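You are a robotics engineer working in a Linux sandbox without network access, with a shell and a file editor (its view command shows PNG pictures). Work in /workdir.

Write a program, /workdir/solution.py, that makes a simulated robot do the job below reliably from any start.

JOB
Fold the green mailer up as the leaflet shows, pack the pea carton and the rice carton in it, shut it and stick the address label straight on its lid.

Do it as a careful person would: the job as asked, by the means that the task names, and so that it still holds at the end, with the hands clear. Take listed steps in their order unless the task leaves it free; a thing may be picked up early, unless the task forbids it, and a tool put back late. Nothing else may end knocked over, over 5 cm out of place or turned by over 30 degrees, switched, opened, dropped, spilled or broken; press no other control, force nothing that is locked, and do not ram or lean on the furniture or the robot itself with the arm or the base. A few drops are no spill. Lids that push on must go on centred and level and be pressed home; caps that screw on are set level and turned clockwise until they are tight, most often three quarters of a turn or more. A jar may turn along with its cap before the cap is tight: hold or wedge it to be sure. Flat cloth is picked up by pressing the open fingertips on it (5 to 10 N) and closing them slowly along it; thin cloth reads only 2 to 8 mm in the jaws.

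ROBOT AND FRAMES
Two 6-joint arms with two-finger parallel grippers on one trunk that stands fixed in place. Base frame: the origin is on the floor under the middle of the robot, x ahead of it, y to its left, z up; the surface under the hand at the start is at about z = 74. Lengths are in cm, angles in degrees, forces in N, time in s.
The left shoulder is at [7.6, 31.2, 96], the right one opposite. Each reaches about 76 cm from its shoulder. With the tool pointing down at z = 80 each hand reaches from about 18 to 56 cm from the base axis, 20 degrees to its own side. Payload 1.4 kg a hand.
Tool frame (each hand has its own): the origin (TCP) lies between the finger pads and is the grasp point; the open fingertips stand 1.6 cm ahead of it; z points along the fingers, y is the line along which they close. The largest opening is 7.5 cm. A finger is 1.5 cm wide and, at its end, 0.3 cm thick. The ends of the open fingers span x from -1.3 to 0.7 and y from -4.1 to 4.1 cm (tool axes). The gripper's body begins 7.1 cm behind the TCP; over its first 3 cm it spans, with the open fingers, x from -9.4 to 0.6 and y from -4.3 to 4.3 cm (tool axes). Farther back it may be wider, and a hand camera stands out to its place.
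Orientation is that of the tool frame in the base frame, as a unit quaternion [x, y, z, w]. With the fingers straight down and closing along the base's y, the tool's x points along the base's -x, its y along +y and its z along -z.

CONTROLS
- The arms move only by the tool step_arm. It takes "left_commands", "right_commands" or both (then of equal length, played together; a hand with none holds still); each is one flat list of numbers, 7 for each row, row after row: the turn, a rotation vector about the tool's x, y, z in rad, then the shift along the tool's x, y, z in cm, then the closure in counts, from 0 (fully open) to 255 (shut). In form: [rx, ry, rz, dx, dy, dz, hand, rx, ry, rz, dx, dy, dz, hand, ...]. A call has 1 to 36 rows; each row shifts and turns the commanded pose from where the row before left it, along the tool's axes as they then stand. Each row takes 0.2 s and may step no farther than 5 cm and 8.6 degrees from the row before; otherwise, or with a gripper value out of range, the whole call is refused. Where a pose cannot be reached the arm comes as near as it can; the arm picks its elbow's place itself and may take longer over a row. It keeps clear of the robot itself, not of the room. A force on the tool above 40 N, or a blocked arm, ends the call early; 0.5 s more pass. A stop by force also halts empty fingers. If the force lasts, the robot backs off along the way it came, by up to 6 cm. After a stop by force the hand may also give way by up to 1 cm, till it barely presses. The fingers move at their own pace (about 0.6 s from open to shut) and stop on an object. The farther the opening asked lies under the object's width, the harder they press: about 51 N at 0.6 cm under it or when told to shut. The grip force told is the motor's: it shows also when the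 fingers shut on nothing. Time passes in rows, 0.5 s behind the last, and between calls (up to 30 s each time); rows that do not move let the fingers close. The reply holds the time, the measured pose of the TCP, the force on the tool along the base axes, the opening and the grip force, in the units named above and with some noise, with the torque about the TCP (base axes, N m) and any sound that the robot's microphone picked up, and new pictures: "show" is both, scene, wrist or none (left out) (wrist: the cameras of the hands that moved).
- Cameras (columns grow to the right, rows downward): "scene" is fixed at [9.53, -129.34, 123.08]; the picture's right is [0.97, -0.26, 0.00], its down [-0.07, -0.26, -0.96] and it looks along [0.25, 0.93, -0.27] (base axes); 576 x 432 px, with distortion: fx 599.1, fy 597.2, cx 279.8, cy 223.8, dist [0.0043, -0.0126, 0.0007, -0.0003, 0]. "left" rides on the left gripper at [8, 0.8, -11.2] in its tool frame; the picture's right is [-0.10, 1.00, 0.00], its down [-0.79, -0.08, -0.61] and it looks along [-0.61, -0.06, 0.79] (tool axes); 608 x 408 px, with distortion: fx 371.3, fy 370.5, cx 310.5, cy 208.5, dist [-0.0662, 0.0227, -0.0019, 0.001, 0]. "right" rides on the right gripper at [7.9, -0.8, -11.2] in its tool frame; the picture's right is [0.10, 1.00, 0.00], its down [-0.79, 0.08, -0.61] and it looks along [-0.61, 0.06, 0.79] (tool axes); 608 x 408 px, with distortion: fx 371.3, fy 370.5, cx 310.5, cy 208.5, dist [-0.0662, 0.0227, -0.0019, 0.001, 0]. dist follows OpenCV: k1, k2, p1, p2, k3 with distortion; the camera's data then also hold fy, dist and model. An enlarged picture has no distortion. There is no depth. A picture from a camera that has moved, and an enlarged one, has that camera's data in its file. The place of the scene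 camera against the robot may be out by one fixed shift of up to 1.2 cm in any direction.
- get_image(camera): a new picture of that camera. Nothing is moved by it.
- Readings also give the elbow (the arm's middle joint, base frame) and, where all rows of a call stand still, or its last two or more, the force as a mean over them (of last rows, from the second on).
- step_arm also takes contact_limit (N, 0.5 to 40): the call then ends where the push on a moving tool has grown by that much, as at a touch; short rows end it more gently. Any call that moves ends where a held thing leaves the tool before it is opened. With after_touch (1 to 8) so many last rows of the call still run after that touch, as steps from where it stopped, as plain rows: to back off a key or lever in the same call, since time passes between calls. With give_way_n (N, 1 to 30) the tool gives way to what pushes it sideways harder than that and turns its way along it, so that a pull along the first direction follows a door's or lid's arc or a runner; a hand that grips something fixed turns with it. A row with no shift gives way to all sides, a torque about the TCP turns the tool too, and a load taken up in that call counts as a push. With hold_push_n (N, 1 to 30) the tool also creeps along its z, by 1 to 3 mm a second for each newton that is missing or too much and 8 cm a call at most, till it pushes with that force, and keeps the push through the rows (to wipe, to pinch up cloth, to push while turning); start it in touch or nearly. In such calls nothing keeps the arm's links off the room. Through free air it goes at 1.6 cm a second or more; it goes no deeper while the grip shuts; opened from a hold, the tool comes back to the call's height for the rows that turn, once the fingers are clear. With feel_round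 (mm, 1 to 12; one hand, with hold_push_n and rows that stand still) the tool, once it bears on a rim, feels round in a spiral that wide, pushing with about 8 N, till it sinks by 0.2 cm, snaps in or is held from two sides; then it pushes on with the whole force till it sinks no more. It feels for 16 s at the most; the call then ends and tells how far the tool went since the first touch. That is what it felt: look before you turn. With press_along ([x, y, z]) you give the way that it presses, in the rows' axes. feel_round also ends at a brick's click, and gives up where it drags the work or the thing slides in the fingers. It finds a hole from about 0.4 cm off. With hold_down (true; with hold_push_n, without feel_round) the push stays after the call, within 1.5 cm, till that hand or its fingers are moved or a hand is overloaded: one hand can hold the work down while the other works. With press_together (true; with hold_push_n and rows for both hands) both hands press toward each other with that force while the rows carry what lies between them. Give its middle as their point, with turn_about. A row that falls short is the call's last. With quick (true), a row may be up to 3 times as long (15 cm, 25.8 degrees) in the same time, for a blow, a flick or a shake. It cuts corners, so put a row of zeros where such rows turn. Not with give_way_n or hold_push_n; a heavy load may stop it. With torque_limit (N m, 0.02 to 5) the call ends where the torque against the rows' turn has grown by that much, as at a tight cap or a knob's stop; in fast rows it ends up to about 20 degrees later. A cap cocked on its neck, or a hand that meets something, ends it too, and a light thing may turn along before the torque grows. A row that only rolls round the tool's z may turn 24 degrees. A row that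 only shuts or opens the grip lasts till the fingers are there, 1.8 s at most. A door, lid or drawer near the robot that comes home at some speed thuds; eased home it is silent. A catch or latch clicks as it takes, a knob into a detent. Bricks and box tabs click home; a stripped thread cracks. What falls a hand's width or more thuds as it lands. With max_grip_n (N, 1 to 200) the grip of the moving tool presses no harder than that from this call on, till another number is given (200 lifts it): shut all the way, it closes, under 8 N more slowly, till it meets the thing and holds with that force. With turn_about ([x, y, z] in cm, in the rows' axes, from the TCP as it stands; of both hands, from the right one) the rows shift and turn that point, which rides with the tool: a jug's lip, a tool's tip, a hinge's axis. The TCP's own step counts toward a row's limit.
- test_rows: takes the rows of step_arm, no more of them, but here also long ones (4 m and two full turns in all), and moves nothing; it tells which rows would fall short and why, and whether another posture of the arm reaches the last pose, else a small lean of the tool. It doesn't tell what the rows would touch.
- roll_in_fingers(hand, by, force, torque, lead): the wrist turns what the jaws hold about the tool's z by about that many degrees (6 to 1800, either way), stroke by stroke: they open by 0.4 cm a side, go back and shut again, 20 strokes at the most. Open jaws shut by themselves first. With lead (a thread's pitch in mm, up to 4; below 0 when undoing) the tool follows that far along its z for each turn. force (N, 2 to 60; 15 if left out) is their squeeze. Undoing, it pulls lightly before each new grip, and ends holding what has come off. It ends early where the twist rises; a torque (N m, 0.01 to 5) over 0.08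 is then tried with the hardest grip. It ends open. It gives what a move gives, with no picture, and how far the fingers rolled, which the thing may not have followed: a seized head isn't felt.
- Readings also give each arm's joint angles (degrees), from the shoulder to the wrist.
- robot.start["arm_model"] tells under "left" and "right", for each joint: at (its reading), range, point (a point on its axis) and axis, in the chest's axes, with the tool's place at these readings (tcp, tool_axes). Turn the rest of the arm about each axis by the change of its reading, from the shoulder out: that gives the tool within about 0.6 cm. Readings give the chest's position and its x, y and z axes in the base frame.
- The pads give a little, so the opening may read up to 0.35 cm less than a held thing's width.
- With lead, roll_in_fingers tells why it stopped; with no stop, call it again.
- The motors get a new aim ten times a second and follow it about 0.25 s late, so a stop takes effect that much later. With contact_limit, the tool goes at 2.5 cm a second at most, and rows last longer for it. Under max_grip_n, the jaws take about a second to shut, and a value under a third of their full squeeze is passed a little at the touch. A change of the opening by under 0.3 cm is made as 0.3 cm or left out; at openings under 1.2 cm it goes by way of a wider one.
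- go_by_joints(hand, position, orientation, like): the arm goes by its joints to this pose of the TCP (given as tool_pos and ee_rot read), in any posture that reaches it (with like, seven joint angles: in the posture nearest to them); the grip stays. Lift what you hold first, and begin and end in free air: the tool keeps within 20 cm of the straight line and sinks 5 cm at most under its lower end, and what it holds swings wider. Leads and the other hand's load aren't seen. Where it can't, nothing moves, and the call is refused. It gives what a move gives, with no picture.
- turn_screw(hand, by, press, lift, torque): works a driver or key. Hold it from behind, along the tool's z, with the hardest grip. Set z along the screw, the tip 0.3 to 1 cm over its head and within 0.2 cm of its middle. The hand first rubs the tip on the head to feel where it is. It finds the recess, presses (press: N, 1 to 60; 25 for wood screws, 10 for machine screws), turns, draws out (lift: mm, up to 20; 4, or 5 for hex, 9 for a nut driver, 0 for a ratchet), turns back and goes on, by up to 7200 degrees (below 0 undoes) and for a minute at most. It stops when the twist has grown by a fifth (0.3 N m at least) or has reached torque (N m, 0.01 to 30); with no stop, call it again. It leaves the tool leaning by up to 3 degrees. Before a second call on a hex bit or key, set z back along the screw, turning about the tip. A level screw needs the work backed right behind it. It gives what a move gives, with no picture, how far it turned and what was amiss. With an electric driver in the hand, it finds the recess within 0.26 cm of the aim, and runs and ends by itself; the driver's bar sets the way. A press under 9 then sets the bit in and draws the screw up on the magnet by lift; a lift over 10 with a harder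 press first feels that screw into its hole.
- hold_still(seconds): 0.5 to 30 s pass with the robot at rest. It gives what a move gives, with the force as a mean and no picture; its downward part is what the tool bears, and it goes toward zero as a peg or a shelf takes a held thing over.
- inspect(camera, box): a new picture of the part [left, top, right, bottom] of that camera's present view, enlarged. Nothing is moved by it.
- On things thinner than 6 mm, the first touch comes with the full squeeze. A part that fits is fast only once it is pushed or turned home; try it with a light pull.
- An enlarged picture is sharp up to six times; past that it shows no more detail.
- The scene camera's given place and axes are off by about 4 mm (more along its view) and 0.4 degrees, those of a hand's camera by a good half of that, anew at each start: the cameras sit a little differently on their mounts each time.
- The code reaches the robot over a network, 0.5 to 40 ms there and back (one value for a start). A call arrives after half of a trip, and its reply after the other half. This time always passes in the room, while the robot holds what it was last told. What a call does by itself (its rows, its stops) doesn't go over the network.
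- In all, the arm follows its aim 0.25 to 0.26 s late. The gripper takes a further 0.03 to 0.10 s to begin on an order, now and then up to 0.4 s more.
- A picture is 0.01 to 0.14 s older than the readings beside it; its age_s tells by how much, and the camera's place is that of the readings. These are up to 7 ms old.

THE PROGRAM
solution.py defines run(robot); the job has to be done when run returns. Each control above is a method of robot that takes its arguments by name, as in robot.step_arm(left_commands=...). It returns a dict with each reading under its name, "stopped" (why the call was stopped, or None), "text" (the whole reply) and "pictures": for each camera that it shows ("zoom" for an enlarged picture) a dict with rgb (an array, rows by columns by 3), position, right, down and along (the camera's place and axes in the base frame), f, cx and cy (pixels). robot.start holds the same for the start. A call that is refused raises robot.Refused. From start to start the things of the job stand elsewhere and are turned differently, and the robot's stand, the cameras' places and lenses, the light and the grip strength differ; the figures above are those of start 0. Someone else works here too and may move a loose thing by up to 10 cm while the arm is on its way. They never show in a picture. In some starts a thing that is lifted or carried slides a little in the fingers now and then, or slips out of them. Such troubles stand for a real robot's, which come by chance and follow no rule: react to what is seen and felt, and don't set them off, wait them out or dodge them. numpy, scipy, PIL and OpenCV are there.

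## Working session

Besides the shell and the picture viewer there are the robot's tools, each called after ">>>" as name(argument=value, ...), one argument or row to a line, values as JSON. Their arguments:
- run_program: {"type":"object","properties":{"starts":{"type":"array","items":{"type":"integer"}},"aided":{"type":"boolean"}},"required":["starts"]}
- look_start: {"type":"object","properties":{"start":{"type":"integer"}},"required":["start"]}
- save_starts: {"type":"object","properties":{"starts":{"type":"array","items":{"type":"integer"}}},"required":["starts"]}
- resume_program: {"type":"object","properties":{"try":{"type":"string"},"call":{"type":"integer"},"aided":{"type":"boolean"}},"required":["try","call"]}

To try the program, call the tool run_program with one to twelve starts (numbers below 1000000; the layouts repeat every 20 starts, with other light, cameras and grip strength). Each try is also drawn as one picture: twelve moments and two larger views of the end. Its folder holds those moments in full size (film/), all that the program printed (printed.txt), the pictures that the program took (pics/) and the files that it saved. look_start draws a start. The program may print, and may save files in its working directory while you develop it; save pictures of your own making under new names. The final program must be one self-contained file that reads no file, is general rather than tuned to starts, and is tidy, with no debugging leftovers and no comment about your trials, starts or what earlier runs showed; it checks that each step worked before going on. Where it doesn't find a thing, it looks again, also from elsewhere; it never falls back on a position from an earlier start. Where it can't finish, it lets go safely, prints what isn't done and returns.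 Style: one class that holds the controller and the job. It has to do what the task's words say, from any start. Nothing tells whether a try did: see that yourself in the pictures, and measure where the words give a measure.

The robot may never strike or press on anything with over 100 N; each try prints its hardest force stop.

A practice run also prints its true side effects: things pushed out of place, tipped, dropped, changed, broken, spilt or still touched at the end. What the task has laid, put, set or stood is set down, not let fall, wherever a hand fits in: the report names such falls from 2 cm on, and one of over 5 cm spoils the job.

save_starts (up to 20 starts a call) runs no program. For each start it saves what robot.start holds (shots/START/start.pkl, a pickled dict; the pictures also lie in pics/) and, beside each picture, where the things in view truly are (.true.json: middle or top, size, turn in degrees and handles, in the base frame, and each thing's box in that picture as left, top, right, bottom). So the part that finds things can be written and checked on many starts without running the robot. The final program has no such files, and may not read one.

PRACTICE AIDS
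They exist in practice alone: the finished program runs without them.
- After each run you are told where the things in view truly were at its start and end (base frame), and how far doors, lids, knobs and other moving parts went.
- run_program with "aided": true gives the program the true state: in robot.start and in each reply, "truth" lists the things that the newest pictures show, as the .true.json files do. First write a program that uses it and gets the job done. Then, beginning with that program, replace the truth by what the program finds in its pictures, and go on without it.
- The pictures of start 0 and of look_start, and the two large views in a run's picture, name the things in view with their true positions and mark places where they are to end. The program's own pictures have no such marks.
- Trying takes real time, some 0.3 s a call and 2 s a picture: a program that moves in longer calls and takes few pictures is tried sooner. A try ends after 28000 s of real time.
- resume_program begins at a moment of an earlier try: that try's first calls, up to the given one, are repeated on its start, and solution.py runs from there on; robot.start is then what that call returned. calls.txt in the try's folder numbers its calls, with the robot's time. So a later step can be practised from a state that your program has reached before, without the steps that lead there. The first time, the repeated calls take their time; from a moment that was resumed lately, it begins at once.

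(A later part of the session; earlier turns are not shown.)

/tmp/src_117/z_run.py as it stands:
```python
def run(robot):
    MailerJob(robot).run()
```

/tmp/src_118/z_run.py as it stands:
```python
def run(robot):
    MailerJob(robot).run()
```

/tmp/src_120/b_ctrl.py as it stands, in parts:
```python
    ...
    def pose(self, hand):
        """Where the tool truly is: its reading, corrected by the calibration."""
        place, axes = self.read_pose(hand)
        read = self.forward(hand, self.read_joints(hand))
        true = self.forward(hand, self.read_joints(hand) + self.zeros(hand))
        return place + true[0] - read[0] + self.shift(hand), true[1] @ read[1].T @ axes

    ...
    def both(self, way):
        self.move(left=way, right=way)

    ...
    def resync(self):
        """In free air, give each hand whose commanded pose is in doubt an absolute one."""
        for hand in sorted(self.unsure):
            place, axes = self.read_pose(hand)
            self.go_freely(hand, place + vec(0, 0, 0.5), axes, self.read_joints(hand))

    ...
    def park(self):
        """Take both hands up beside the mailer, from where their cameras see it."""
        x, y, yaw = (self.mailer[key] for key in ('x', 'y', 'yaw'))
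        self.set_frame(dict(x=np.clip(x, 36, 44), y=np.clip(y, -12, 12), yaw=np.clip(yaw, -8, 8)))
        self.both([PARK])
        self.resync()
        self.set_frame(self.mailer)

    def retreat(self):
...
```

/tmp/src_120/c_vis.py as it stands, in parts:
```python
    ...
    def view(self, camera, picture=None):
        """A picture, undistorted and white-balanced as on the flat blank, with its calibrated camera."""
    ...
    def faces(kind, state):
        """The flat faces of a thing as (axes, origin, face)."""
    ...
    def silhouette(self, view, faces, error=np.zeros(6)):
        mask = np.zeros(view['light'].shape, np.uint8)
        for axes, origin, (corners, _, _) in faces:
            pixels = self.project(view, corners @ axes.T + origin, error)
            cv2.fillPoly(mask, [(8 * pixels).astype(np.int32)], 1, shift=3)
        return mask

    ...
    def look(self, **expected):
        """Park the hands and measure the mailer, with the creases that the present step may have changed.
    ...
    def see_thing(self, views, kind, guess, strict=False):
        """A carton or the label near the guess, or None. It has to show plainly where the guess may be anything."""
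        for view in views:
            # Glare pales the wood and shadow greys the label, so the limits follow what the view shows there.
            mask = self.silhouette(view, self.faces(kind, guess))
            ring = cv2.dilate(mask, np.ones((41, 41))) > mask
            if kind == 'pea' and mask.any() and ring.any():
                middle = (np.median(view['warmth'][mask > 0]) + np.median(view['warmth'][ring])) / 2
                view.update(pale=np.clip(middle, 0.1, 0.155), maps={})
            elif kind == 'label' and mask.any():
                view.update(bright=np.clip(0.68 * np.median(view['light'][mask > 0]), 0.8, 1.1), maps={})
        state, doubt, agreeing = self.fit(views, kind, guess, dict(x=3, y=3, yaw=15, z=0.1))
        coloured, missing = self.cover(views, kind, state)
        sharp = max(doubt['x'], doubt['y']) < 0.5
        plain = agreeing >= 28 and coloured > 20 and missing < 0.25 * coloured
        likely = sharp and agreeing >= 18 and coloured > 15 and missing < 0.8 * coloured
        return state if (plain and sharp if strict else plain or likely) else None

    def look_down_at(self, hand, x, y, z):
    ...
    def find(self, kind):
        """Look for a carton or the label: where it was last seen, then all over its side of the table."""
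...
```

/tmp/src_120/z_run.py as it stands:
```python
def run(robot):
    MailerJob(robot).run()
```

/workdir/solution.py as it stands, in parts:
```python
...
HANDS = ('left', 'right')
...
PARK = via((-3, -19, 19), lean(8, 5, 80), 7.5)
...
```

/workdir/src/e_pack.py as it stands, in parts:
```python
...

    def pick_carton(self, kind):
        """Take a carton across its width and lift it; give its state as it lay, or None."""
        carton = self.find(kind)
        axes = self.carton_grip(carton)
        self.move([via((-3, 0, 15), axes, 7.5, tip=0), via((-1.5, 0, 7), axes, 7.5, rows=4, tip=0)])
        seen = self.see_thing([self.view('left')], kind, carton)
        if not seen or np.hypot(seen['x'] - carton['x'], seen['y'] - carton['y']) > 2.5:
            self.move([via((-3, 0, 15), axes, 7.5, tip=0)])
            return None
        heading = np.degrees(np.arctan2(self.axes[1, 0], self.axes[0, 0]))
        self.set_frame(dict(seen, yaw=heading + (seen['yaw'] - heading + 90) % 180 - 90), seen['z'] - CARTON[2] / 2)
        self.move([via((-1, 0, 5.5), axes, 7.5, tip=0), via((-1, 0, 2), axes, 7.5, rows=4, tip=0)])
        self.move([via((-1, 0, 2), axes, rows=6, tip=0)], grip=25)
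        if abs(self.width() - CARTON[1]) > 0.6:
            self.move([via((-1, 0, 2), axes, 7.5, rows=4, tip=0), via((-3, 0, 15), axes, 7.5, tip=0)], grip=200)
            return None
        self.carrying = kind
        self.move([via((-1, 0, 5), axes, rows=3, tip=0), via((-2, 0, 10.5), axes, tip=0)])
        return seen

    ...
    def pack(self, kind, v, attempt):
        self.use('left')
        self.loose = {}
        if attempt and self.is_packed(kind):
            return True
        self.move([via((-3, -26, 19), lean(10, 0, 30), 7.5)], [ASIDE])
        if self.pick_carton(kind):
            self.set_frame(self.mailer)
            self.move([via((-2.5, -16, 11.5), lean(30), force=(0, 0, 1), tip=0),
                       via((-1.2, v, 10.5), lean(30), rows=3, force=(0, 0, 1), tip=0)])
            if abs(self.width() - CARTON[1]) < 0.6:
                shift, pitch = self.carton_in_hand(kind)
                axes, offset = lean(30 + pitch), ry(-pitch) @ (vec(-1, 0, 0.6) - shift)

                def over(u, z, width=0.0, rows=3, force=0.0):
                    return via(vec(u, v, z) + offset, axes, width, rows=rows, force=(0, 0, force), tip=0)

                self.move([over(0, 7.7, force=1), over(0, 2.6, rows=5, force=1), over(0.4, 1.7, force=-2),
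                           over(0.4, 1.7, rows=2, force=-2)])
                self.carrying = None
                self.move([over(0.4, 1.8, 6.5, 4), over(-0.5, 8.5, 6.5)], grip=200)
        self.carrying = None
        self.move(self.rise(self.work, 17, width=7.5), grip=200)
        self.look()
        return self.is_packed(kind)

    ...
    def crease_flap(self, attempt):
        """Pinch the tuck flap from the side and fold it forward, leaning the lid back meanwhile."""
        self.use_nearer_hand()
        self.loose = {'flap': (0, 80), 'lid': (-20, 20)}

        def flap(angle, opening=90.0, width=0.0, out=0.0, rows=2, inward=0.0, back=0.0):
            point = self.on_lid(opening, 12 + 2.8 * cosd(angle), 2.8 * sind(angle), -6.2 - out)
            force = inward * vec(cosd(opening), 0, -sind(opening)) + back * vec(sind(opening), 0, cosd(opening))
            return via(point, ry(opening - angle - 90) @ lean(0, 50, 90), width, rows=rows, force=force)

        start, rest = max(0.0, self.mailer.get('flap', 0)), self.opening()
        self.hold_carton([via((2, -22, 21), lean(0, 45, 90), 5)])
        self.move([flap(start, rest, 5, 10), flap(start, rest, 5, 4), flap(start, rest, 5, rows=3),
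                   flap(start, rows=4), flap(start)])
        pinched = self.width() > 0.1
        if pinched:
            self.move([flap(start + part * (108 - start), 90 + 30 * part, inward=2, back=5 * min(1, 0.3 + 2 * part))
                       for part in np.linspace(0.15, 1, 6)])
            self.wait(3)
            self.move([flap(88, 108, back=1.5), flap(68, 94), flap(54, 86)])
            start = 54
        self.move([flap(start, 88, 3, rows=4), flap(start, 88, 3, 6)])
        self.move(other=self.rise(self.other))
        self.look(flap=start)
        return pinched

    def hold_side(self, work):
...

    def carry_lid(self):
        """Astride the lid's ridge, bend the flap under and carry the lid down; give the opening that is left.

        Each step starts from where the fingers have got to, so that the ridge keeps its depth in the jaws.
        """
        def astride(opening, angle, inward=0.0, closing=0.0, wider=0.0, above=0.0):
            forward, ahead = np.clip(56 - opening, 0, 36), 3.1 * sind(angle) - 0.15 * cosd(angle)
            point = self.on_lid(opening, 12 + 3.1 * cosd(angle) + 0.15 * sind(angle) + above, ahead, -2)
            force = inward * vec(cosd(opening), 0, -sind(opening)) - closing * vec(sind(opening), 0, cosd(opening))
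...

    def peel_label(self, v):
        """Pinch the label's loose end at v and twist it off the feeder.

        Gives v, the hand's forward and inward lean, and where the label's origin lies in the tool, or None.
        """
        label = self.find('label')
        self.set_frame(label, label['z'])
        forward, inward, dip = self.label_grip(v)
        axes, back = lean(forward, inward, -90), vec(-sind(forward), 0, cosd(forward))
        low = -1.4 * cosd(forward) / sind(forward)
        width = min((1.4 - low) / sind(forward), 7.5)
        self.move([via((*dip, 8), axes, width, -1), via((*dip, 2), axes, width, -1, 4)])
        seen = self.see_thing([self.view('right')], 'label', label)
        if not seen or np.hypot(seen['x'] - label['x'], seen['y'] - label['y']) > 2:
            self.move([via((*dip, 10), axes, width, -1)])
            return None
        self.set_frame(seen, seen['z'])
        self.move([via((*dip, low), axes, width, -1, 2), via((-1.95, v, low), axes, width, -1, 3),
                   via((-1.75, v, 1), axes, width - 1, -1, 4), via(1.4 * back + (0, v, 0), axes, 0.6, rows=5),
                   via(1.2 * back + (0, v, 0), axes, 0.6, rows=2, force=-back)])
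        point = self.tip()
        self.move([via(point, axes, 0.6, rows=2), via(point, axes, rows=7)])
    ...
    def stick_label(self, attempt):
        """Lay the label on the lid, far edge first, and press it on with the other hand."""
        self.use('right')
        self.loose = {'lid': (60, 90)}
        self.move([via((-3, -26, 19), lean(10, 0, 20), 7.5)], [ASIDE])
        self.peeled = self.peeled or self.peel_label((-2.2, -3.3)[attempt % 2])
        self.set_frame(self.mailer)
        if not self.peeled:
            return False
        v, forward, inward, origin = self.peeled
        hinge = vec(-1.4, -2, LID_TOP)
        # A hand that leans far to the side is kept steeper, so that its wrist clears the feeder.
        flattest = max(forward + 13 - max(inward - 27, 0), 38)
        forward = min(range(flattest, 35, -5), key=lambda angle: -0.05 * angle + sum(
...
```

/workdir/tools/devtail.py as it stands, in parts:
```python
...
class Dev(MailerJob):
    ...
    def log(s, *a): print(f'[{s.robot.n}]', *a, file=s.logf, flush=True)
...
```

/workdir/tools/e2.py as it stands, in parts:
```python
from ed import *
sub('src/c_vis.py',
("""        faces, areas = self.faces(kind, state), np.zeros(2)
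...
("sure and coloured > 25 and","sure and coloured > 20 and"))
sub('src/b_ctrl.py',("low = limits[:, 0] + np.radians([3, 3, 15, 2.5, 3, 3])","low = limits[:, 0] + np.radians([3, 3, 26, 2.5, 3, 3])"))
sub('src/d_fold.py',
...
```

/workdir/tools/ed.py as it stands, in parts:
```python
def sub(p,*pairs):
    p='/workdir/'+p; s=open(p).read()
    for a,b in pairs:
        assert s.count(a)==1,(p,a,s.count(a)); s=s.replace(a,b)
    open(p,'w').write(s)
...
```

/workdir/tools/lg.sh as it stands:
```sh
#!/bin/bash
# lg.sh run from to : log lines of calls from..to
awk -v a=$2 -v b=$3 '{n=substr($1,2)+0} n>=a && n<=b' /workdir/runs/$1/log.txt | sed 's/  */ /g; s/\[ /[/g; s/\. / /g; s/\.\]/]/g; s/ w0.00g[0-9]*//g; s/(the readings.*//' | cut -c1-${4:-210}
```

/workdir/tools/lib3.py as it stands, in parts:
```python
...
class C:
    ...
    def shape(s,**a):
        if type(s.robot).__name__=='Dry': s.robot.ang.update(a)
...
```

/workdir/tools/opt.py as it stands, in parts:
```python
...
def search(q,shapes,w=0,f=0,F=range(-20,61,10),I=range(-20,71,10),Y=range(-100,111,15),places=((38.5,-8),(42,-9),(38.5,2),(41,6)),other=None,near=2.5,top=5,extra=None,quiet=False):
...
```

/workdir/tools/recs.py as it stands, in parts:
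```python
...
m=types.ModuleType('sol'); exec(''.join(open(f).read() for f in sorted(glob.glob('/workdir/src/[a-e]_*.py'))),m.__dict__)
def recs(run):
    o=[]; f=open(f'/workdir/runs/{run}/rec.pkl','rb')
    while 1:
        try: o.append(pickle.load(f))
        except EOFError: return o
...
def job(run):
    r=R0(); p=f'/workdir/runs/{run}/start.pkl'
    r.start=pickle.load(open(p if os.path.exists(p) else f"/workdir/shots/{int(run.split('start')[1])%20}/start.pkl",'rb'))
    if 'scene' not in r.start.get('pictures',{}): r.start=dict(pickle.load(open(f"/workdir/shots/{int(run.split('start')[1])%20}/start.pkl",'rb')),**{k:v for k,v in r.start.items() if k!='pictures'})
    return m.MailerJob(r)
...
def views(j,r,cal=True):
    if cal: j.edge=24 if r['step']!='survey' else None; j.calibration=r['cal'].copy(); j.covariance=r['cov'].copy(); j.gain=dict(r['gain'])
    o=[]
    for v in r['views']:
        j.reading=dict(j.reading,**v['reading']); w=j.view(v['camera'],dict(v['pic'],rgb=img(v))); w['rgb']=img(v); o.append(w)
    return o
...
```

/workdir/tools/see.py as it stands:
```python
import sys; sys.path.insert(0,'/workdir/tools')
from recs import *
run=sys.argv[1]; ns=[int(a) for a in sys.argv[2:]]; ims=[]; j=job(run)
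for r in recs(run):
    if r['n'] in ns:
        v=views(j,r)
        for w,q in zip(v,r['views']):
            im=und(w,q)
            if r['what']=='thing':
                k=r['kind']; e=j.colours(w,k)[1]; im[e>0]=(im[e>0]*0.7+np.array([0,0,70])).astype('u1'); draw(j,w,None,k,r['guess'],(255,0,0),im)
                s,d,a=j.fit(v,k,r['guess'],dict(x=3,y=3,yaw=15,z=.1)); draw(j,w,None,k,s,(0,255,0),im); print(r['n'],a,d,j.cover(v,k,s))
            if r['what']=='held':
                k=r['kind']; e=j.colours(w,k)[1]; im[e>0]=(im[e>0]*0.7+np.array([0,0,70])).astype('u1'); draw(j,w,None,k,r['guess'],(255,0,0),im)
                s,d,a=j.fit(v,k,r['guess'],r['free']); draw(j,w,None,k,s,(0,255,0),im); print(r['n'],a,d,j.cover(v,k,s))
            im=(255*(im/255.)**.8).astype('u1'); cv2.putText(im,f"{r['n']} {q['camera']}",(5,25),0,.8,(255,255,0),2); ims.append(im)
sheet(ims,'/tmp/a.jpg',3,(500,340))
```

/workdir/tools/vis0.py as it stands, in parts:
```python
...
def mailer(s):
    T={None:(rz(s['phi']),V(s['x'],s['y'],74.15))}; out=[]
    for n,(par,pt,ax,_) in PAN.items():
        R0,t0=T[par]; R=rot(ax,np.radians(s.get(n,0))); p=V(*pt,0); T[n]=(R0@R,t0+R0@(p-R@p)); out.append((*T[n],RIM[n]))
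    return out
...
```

```bash
cd /workdir/tools; python3 see.py 120_start217 257 259; python3 -c "
import cv2; im=cv2.imread('/tmp/a.jpg'); print(im.shape); s=900/im.shape[1]; cv2.imwrite('/tmp/a.jpg',cv2.resize(im,None,fx=s,fy=s,interpolation=cv2.INTER_AREA))"
```

```text
257 76 {'x': np.float64(0.23218907030314415), 'y': np.float64(0.20328745800171452), 'yaw': np.float64(0.8956785941688034), 'z': np.float64(0.09148149168158051)} [46.36  1.33]
259 53 {'x': np.float64(0.2113742918882839), 'y': np.float64(0.2492577524995113), 'yaw': np.float64(0.7360739412659272), 'z': np.float64(0.09035926024615464)} [16.19 16.71]
(340, 1500, 3)
```

View /tmp/a.jpg

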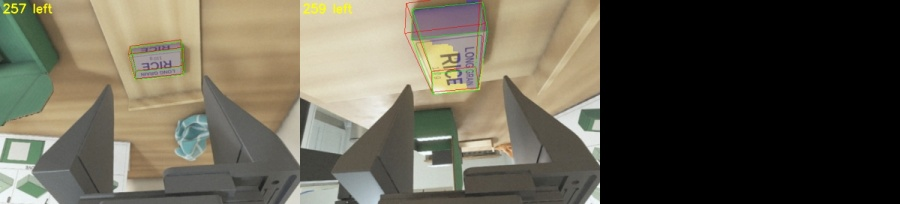

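```bash
cd /workdir; tools/lg.sh 120_start217 48 78 150 | grep -v "^\[[0-9]*\] *$" | cut -c1-140 | head -24; python3 - <<'E'
import re,glob,numpy as np
rows=[]
for f in glob.glob('runs/11[57]_*/log.txt')+glob.glob('runs/120_*/log.txt'):
    ds=[np.linalg.norm([float(x) for x in m.split()]) for l in open(f) if 'park.both' in l for m in re.findall(r' d\[(.*?)\]',l)]
    rows.append((f.split('/')[1],np.round(np.percentile(ds,[50,90,100]),2), int((np.array(ds)>0.5).sum())))
print('; '.join(f'{r[0][-3:]} {r[1]} {r[2]}' for r in sorted(rows)))
E
cd tools; cat > /tmp/rice.py <<'E'
from recs import *
for run in sorted(os.path.basename(d) for p in ('117','120') for d in glob.glob(f'/workdir/runs/{p}_*')):
    j=job(run); out=[]
    for r in recs(run):
        if r['what']=='thing' and r['kind']=='rice' and r['step']!='survey' and not r['a']:
            v=views(j,r)[0]; mask=j.silhouette(v,j.faces('rice',r['guess'])); ring=cv2.dilate(mask,np.ones((41,41)))>mask
            out.append(f"in{np.percentile(v['warmth'][mask>0],[25,50])} ring{np.percentile(v['warmth'][ring],[50,90])} g{np.median(v['greenness'][mask>0]):.2f}/{np.median(v['greenness'][ring]):.2f}")
    print(run[-3:],out[:1])
E
PYTHONPATH=. python3 /tmp/rice.py
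```

```text
[48] LOOK True err 0.03 -0.06 0.2 b=0 || true | 38.9 -8.8 3
[48] DONE place_blank | 38.9 -8.8 3
[48] STEP 1 raise_front 0 t 45.3 real 86
[49] raise_front L[-12.9 -5.7 2.5] d[0.1 0 0 ] F[0 -4 1] w7.16g0 a0 R[10.2 -4.3 7.2] d[-0.1 0.2 0.2] F[0 1 2] a0 >> x=38.9 y=-8.8 yaw=3
[50] raise_front.press R[10.2 -4.3 2.5] d[-0.1 0.2 0.2] F[0 0 1] a0 
[51] raise_front.press R[10.1 -4.4 -0.1] d[-0.2 0.1 -0.4] F[2 -1 19] a1 
[52] lift_front_edge L[-11 -5.8 0.4] d[0.5 -0.1 0.4] F[-10 -8 1] w6.92g3 a1 
[53] lift_front_edge L[-10.5 -5.9 4.3] d[0.5 -0.2 0 ] F[-11 -9 0] w6.92g2 a1 
[54] lift_front_edge L[-4.5 -4.4 8.8] d[4.1 1.3 -0.8] F[-8 -8 0] w6.88g0 a9 
[55] lift_front_edge L[-13 -5.5 4 ] d[-0 0.2 -0 ] F[5 7 -2] w6.88g0 a0 
[57] LOOK True err 0.06 -0.01 -0.0 b=0 || true | 39.2 -8.6 2
[58] lift_front_edge L[-10.1 -5 0.3] d[1.4 0.7 0.3] F[-5 0 0] w6.92g2 a3 >> x=39.2
[59] lift_front_edge L[-13.3 -5.7 3.9] d[-0.3 0 -0.1] F[3 8 -2] w6.88g0 a0 
[61] LOOK True err 0.31 0.20 -0.4 b=0 || true | 40.1 -7.8 -3
[62] lift_front_edge L[-10.4 -5.8 0.3] d[1.1 -0.1 0.3] F[-7 -4 0] w6.92g2 a2 >> x=40.1 y=-7.8 yaw=-3
[63] lift_front_edge L[-5.2 -3.5 4.8] d[5.8 2.2 0.5] F[1 1 2] w6.88g0 a13 
[64] lift_front_edge L[-12.9 -5.7 3.6] d[0.1 0 -0.4] F[3 5 -1] w6.88g0 a1 
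[66] LOOK True err 0.29 0.20 -0.1 b=0 || true | 41.1 -7.4 -7
[67] lift_front_edge L[-10.6 -5.6 0.3] d[0.9 0.1 0.3] F[-8 -3 1] w6.92g2 a3 >> x=41.1 y=-7.4 yaw=-7
[68] lift_front_edge L[-10 -5.7 4.3] d[0.9 -0 0 ] F[-6 -1 0] w6.94g3 a3 
[69] lift_front_edge L[-8 -5.7 9 ] d[0.6 -0 -0.5] F[-13 -7 0] w6.92g3 a3 
[70] lift_front_edge L[-12.9 -5.8 3.6] d[0.1 -0.1 -0.4] F[4 3 -1] w6.88g0 a1 
[71] raise_front L[-1 -6.5 13.3] d[0.3 0 0.4] F[-8 0 -2] w5.96g1 a3 
[72] raise_front L[2.8 -6.1 14.9] d[0.7 0.4 0.6] F[-7 1 0] w0.24g60 a5 
140 [0.19 0.38 0.51] 2; 142 [0.16 0.41 1.48] 2; 144 [0.22 0.33 0.46] 0; 146 [0.21 0.32 0.35] 0; 147 [0.22 0.33 0.45] 0; 148 [0.17 0.32 0.41] 0; 150 [0.24 0.42 0.58] 2; 151 [0.16 0.32 0.46] 0; 155 [0.14 0.24 0.33] 0; 156 [0.17 0.32 0.47] 0; 157 [0.22 0.4  0.54] 1; 159 [0.17 0.37 4.37] 2; 161 [0.16 0.33 0.59] 1; 162 [0.28 0.43 0.85] 3; 163 [0.24 0.36 0.51] 1; 165 [0.22 0.37 0.51] 1; 168 [0.21 0.33 0.41] 0; 169 [0.24 0.34 0.5 ] 0; 172 [0.14 0.28 0.42] 0; 173 [0.16 0.25 0.3 ] 0; 174 [0.14 0.28 0.36] 0; 177 [0.14 0.3  0.41] 0; 178 [0.19 0.37 0.46] 0; 179 [0.23 0.42 0.51] 2; 215 [0.22 0.37 0.45] 0; 217 [0.22 0.69 1.  ] 13; 222 [0.19 0.42 0.58] 1; 225 [0.22 0.34 0.5 ] 0; 231 [0.21 0.32 0.41] 0; 232 [0.16 0.3  0.42] 0; 235 [0.17 0.42 0.57] 2; 252 [0.14 0.28 0.33] 0Traceback (most recent call last):
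  File "/tmp/rice.py", line 1, in <module>
    from recs import *
  File "/workdir/tools/recs.py", line 2, in <module>
    import numpy as np, cv2
ModuleNotFoundError: No module named 'cv2'
```

```bash
cd /workdir/tools; sed -i '1i import sys; sys.path.insert(0,"/workdir/tools")' /tmp/rice.py; python3 /tmp/rice.py; cd ..; tools/lg.sh 120_start217 72 78 150 | cut -c1-150; grep -n -i "text\|reach" runs/120_start217/calls.txt | head -3
```

```text
161 ['in[0.39 0.43] ring[0.26 0.27] g-0.06/-0.08']
162 ['in[0.39 0.44] ring[0.18 0.33] g-0.05/-0.05']
163 ['in[0.39 0.43] ring[0.25 0.28] g-0.05/-0.07']
165 ['in[0.38 0.42] ring[0.26 0.28] g-0.06/-0.08']
168 ['in[0.37 0.41] ring[0.27 0.3 ] g-0.07/-0.09']
169 ['in[0.37 0.41] ring[0.24 0.29] g-0.07/-0.08']
172 ['in[0.36 0.4 ] ring[0.26 0.34] g-0.06/-0.08']
173 ['in[0.33 0.38] ring[0.2  0.23] g-0.06/-0.06']
174 ['in[0.39 0.43] ring[0.27 0.3 ] g-0.08/-0.09']
177 ['in[0.4  0.43] ring[0.2  0.28] g-0.06/-0.06']
178 ['in[0.38 0.42] ring[0.25 0.28] g-0.06/-0.08']
179 ['in[0.4  0.44] ring[0.27 0.3 ] g-0.07/-0.08']
215 ['in[0.38 0.43] ring[0.2  0.25] g-0.06/-0.06']
217 ['in[0.3  0.37] ring[0.19 0.3 ] g-0.06/-0.05']
222 ['in[0.34 0.42] ring[0.18 0.24] g-0.06/-0.05']
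225 ['in[0.38 0.44] ring[0.26 0.28] g-0.06/-0.09']
231 ['in[0.39 0.43] ring[0.24 0.27] g-0.05/-0.07']
232 ['in[0.37 0.43] ring[0.26 0.34] g-0.07/-0.08']
235 ['in[0.38 0.42] ring[0.19 0.27] g-0.05/-0.06']
252 ['in[0.37 0.44] ring[0.26 0.36] g-0.06/-0.08']
[72] raise_front L[2.8 -6.1 14.9] d[0.7 0.4 0.6] F[-7 1 0] w0.24g60 a5 
[74] raise_front L[-2.9 -6 12.1] d[0.5 0.5 0.5] F[4 1 -1] w0.24g60 a4 
[75] raise_front R[-3.8 -25.2 16.9] d[0.2 -0.2 -0.1] F[4 0 2] w7.50g0 a0 
[77] raise_front L[-8.3 -12.2 7.9] d[0 -0 -0.4] F[2 1 -2] w4.04g0 a1 
[78] park.both L[-3.1 -19.3 18.4] d[-0.1 -0.3 -0.6] F[-3 -2 -1] w7.50g0 a1 R[-3.1 -18.9 18.9] d[-0.1 0.1 -0.1] F[-3 -3 -3] w7.50g0 a0 
```

```bash
cd /workdir; for s in 215 231; do echo == $s; n=$(grep "STEP 14" runs/120_start$s/log.txt | head -1 | sed 's/\[\([0-9]*\)\].*/\1/'); tools/lg.sh 120_start$s $((n+4)) $((n+20)) 175 | grep "carry_lid\|shut_lid\|move" | sed 's/pea \[.*//; s/carry_lid //' ; done; python3 - <<'E'
import re,glob
for f in sorted(glob.glob('runs/11[57]_*/log.txt')+glob.glob('runs/120_*/log.txt')):
    L=open(f).read().split('\n'); a=[l for l in L if 'DONE crease_flap' in l]; b=[l for l in L if re.search('(DONE|FAILED) shut_lid',l)]
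    if a and b: print(f.split('/')[1][-3:], round(float(b[0].split()[-3])-float(a[0].split()[-3]),1), b[0].split()[1][0], end='; ')
E
```

```text
== 215
[302] L[2.1 -2.1 16.5] d[-0.6 -0.1 -0.3] F[3 2 7] w4.12g0 a1 >> lid=8 tf=111
[303] L[0.5 -2 15.3] d[-0.5 -0 -0.5] F[7 4 6] w3.25g3 a1 >> tf=117
[304] L[-0 -2 14.3] d[1.3 -0 0.3] F[4 1 6] w3.31g2 a3 >> lid=15 tf=126
[305] L[-0.5 -2 13.9] d[1.1 0 0.4] F[4 1 6] w3.34g2 a3 
[306] L[-1.2 -2 13.2] d[1 0 0.2] F[3 1 7] w3.45g3 a3 >> lid=23
[307] L[-1.9 -2 12.4] d[0.8 0 0.1] F[4 1 6] w3.46g4 a2 >> lid=30 tf=131
[308] L[-3.5 -2.1 10.9] d[-0.1 -0.1 -0.4] F[3 3 5] w3.46g4 a1 >> lid=45
[309] L[-3.7 -2.2 10.4] d[-0 -0.2 -0.4] F[2 0 3] w3.46g3 a1 R[-5.1 -15.9 16.1] d[-0.1 0.1 0.1] F[-1 2 -3] a0 
[310] L[-4.4 -2.3 8.5] d[0 -0.3 -0.3] F[2 3 2] w3.46g3 a1 >> lid=60
[311] L[-4.5 -2.3 6.2] d[0.5 -0.3 -0.1] F[-1 -1 6] w3.58g3 a1 >> x=43.3 lid=72 tf=126 
[312] L[-4.5 -2.2 5.4] d[0.5 -0.2 0.2] F[-1 1 5] w3.93g2 a1 >> x=43.8 lid=76 tf=118
[313] shut_lid R[-3 -6.2 7.7] d[-0.5 0.1 0.2] F[-5 -2 8] a1 
[314] shut_lid L[-3.9 -25.1 16.8] d[0.1 -0.1 -0.2] F[-5 -1 -3] w7.50g0 a0 
[315] shut_lid R[-3.7 -6.8 5.3] d[-1.2 -0.5 -0.3] F[-2 -2 21] a3 >> lid=91 tf=89
[316] shut_lid R[-3.7 -6.4 12.7] d[-0.1 0.4 0 ] F[-2 0 -3] a1 
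== 231
[304] R[1.8 -2.2 16.2] d[-0.9 -0.2 -0.6] F[2 2 6] w4.12g1 a2 >> tf=112 lid=9
[305] R[0.6 -2.2 15.1] d[-0.1 -0.2 -0.6] F[6 1 6] w3.28g4 a0 >> tf=120
[306] R[-0.2 -2.2 14.3] d[1.1 -0.2 0.2] F[6 1 6] w3.23g1 a3 >> tf=125 lid=18
[307] R[-0.5 -2.2 13.5] d[1.2 -0.2 0.1] F[3 0 5] w3.49g1 a3 >> tf=130
[308] R[-1 -2.2 13.1] d[1.2 -0.2 0.2] F[5 0 6] w3.53g3 a3 >> lid=23
[309] R[-2.5 -2.2 12.2] d[0.1 -0.2 -0.3] F[4 1 5] w3.53g4 a1 >> lid=35
[310] R[-3.9 -2.2 10.1] d[-0.1 -0.2 -0.4] F[2 2 3] w3.53g4 a0 >> tf=125 lid=50
[311] L[-4.8 -16.1 16 ] d[0.2 -0.1 -0 ] F[1 1 -1] a0 R[-4.1 -2.3 9.6] d[-0 -0.3 -0.4] F[1 0 5] w3.53g3 a1 
[312] R[-4.6 -2.3 7.7] d[0.1 -0.3 -0.3] F[3 3 1] w3.53g3 a0 >> lid=64
[313] R[-4.4 -2.3 5.7] d[0.6 -0.3 0.1] F[0 0 4] w3.89g3 a2 >> x=42.0 tf=120 lid=74 
[314] R[-4.5 -2.3 5.2] d[0.5 -0.3 0.1] F[-1 0 5] w3.91g4 a2 
[315] shut_lid L[-2.9 -6.7 7.6] d[-0.4 -0.4 0.1] F[-1 0 5] a2 >> lid=78
[316] shut_lid R[-4.1 -25.1 16.8] d[-0.1 -0.1 -0.2] F[-4 1 -2] w7.50g0 a0 >> tf=98
[317] shut_lid L[-3.8 -7.4 5 ] d[-1.3 -1.1 -0.6] F[0 -2 20] a4 >> tf=89 lid=91
[318] shut_lid L[-3.9 -7.3 12.8] d[-0.1 0.1 0.2] F[0 1 -3] a1 
140 1.4 D; 142 1.1 D; 144 0.9 D; 146 0.5 D; 147 0.9 D; 148 0.6 D; 150 0.8 D; 151 0.8 D; 155 0.8 D; 156 1.1 D; 157 0.0 F; 159 0.0 F; 161 1.1 D; 162 0.4 D; 163 1.1 D; 165 2.1 F; 168 1.1 D; 169 0.5 D; 172 0.5 D; 173 1.0 D; 174 1.3 D; 177 1.1 D; 178 0.4 D; 179 0.7 D; 215 0.8 D; 222 0.6 D; 225 0.3 D; 231 0.5 D; 232 0.7 D; 235 0.7 D; 252 0.4 D; 
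```

```bash
cd /workdir; python3 - <<'E'
import sys; sys.path.insert(0,'/workdir/tools')
from ed import sub
sub('src/b_ctrl.py',
("""        self.both([PARK])
        self.resync()
""","""        self.both([PARK])
        self.unsure.update(hand for hand in HANDS if np.linalg.norm(self.pose(hand)[0] - self.aim[hand]['place']) > 0.5)
        self.resync()
"""))
sub('src/c_vis.py',
("""        likely = sharp and agreeing >= 18 and coloured > 15 and missing < 0.8 * coloured
        return state if (plain and sharp if strict else plain or likely) else None
""","""        likely = agreeing >= 18 and coloured > 15 and missing < 0.8 * coloured or agreeing >= 42 and coloured > 10
        return state if (plain and sharp if strict else plain or likely and sharp) else None
"""))
sub('src/e_pack.py',
('''    def pick_carton(self, kind):
        """Take a carton across its width and lift it; give its state as it lay, or None."""
''','''    def pick_carton(self, kind, attempt):
        """Take a carton across its width and lift it; give its state as it lay, or None.

        Where the look from close by has failed twice, the one from above has to do.
        """
'''),
("""        seen = self.see_thing([self.view('left')], kind, carton)
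""","""        seen = self.see_thing([self.view('left')], kind, carton) or (carton if attempt > 1 else None)
"""),
("if self.pick_carton(kind):","if self.pick_carton(kind, attempt):"),
("""        self.look(flap=start)
        return pinched
""","""        self.look(flap=start)
        return pinched and self.mailer['flap'] > 25
"""),
("    def peel_label(self, v):\n        \"\"\"Pinch the label's loose end at v and twist it off the feeder.\n\n        Gives v, the hand's forward and inward lean, and where the label's origin lies in the tool, or None.\n        \"\"\"\n        label = self.find('label')\n",
 "    def peel_label(self, attempt):\n        \"\"\"Pinch the label's loose end and twist it off the feeder.\n\n        Gives the pinch's v, the hand's forward and inward lean and the label's origin in the tool, or None.\n        \"\"\"\n        v, label = (-2.2, -3.3)[attempt % 2], self.find('label')\n"),
("self.peel_label((-2.2, -3.3)[attempt % 2])","self.peel_label(attempt)"),
("""        seen = self.see_thing([self.view('right')], 'label', label)
""","""        seen = self.see_thing([self.view('right')], 'label', label) or (label if attempt > 1 else None)
"""))
E
cat > /tmp/rice2.py <<'E'
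import sys; sys.path.insert(0,"/workdir/tools")
from recs import *
for run,kinds in (('120_start217',('rice',)),('117_start169',('pea',))):
    j=job(run)
    for r in recs(run):
        if r['what']=='thing' and r['kind'] in kinds and r['step']!='survey' and not r['a']:
            s=j.see_thing(views(j,r),r['kind'],r['guess']); t=r['T'][r['kind']+' carton']
            print(run,r['n'],s and np.round([s['x']-t['centre'][0],s['y']-t['centre'][1],(s['yaw']-t['yaw']+90)%180-90],2))
E
python3 /tmp/rice2.py; cat > tools/x_sab.py <<'E'
class Sab(Dev):
    first = True
    def steps(s):
        return super().steps()
    def crease_flap(s, attempt):
        if s.first and s.mode == 0: s.log('SKIP CREASE'); s.mailer['flap'] = 54; return True
        return super().crease_flap(attempt)
    def shut_lid(s, attempt):
        s.first = attempt == 0
        r = super().shut_lid(attempt); s.first = False
        return r
    def move(s, work=(), other=(), tag=None, **k):
        fr = traceback.extract_stack(limit=3); name = fr[-2].name
        tag = tag or (name if name not in ('both', 'press') else fr[-3].name + '.' + name)
        if s.first and s.mode and name == 'carry_lid' and len(work) == 1 and not other and work[0]['point'][2] < 10:
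            work = [dict(work[0], force=work[0]['force'] + (2.5 + s.mode, 0, 0))]
        return super().move(work, other, tag=tag, **k)
def run(robot):
    j = Sab(robot); j.TRIES = 6; j.TRACE = {'shut_lid'}; j.LAST = 14
    j.mode = int(abs(robot.start['left_tool_pos'][0]) * 100 + abs(robot.start['right_tool_pos'][1]) * 100) % 3; j.log('MODE', j.mode); print('MODE', j.mode)
    j.run(); j.log('END', j.reading['clock'])
E
tools/mk2.sh final; awk 'length>120' solution.py; python3 tools/dry2.py 7 2>&1 | tail -5 | cut -c1-150; tools/mk2.sh exp tools/x_sab.py; rm -rf /tmp/src_121; cp -r src /tmp/src_121
```

```text
120_start217 259 [-0.1  -0.34 -2.56]
120_start217 274 [-0.1  -0.32 -2.64]
120_start217 289 [-0.13 -0.32 -2.76]
120_start217 304 [-0.09 -0.29 -2.62]
120_start217 319 [-0.07 -0.23 -2.54]
117_start169 241 None
117_start169 256 [-0.32 -0.02 -0.34]
 fold_ears l/fold_ears:1193 left turn -9.9 deg
 fold_ears l/fold_ears:1197 left turn -4.2 deg
 fold_side l/square_front:1256 touch 1.2 body-body
FAILED shut_lid 0 333
t 759 at 40.0 -3.5
```

```bash
cd /workdir; cat tools/x_sab.py; ls src; wc -l src/*; cat tools/mk2.sh
```

```text
class Sab(Dev):
    first = True
    def steps(s):
        return super().steps()
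    def crease_flap(s, attempt):
        if s.first and s.mode == 0: s.log('SKIP CREASE'); s.mailer['flap'] = 54; return True
        return super().crease_flap(attempt)
    def shut_lid(s, attempt):
        s.first = attempt == 0
        r = super().shut_lid(attempt); s.first = False
        return r
    def move(s, work=(), other=(), tag=None, **k):
        fr = traceback.extract_stack(limit=3); name = fr[-2].name
        tag = tag or (name if name not in ('both', 'press') else fr[-3].name + '.' + name)
        if s.first and s.mode and name == 'carry_lid' and len(work) == 1 and not other and work[0]['point'][2] < 10:
            work = [dict(work[0], force=work[0]['force'] + (2.5 + s.mode, 0, 0))]
        return super().move(work, other, tag=tag, **k)
def run(robot):
    j = Sab(robot); j.TRIES = 6; j.TRACE = {'shut_lid'}; j.LAST = 14
    j.mode = int(abs(robot.start['left_tool_pos'][0]) * 100 + abs(robot.start['right_tool_pos'][1]) * 100) % 3; j.log('MODE', j.mode); print('MODE', j.mode)
    j.run(); j.log('END', j.reading['clock'])
a_head.py
b_ctrl.py
c_vis.py
d_fold.py
e_pack.py
z_run.py
   200 src/a_head.py
   277 src/b_ctrl.py
   387 src/c_vis.py
   489 src/d_fold.py
   483 src/e_pack.py
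     2 src/z_run.py
  1838 total
#!/bin/bash
# mk2.sh final | mk2.sh dev "<statements on j>" | mk2.sh exp file
cd /workdir
if [ $1 = final ]; then cat src/[a-e]_*.py src/z_run.py > solution.py
elif [ $1 = exp ]; then (cat src/[a-e]_*.py tools/devtail.py $2) > solution.py; else
(cat src/[a-e]_*.py tools/devtail.py; echo "def run(robot):"; echo "    j = Dev(robot)"; echo "    ${2:-pass}"; echo "    j.run(); j.log('END', j.reading['clock'])") > solution.py; fi
python3 -m pyflakes solution.py 2>/dev/null || python3 -c "import ast;ast.parse(open('solution.py').read())"
```

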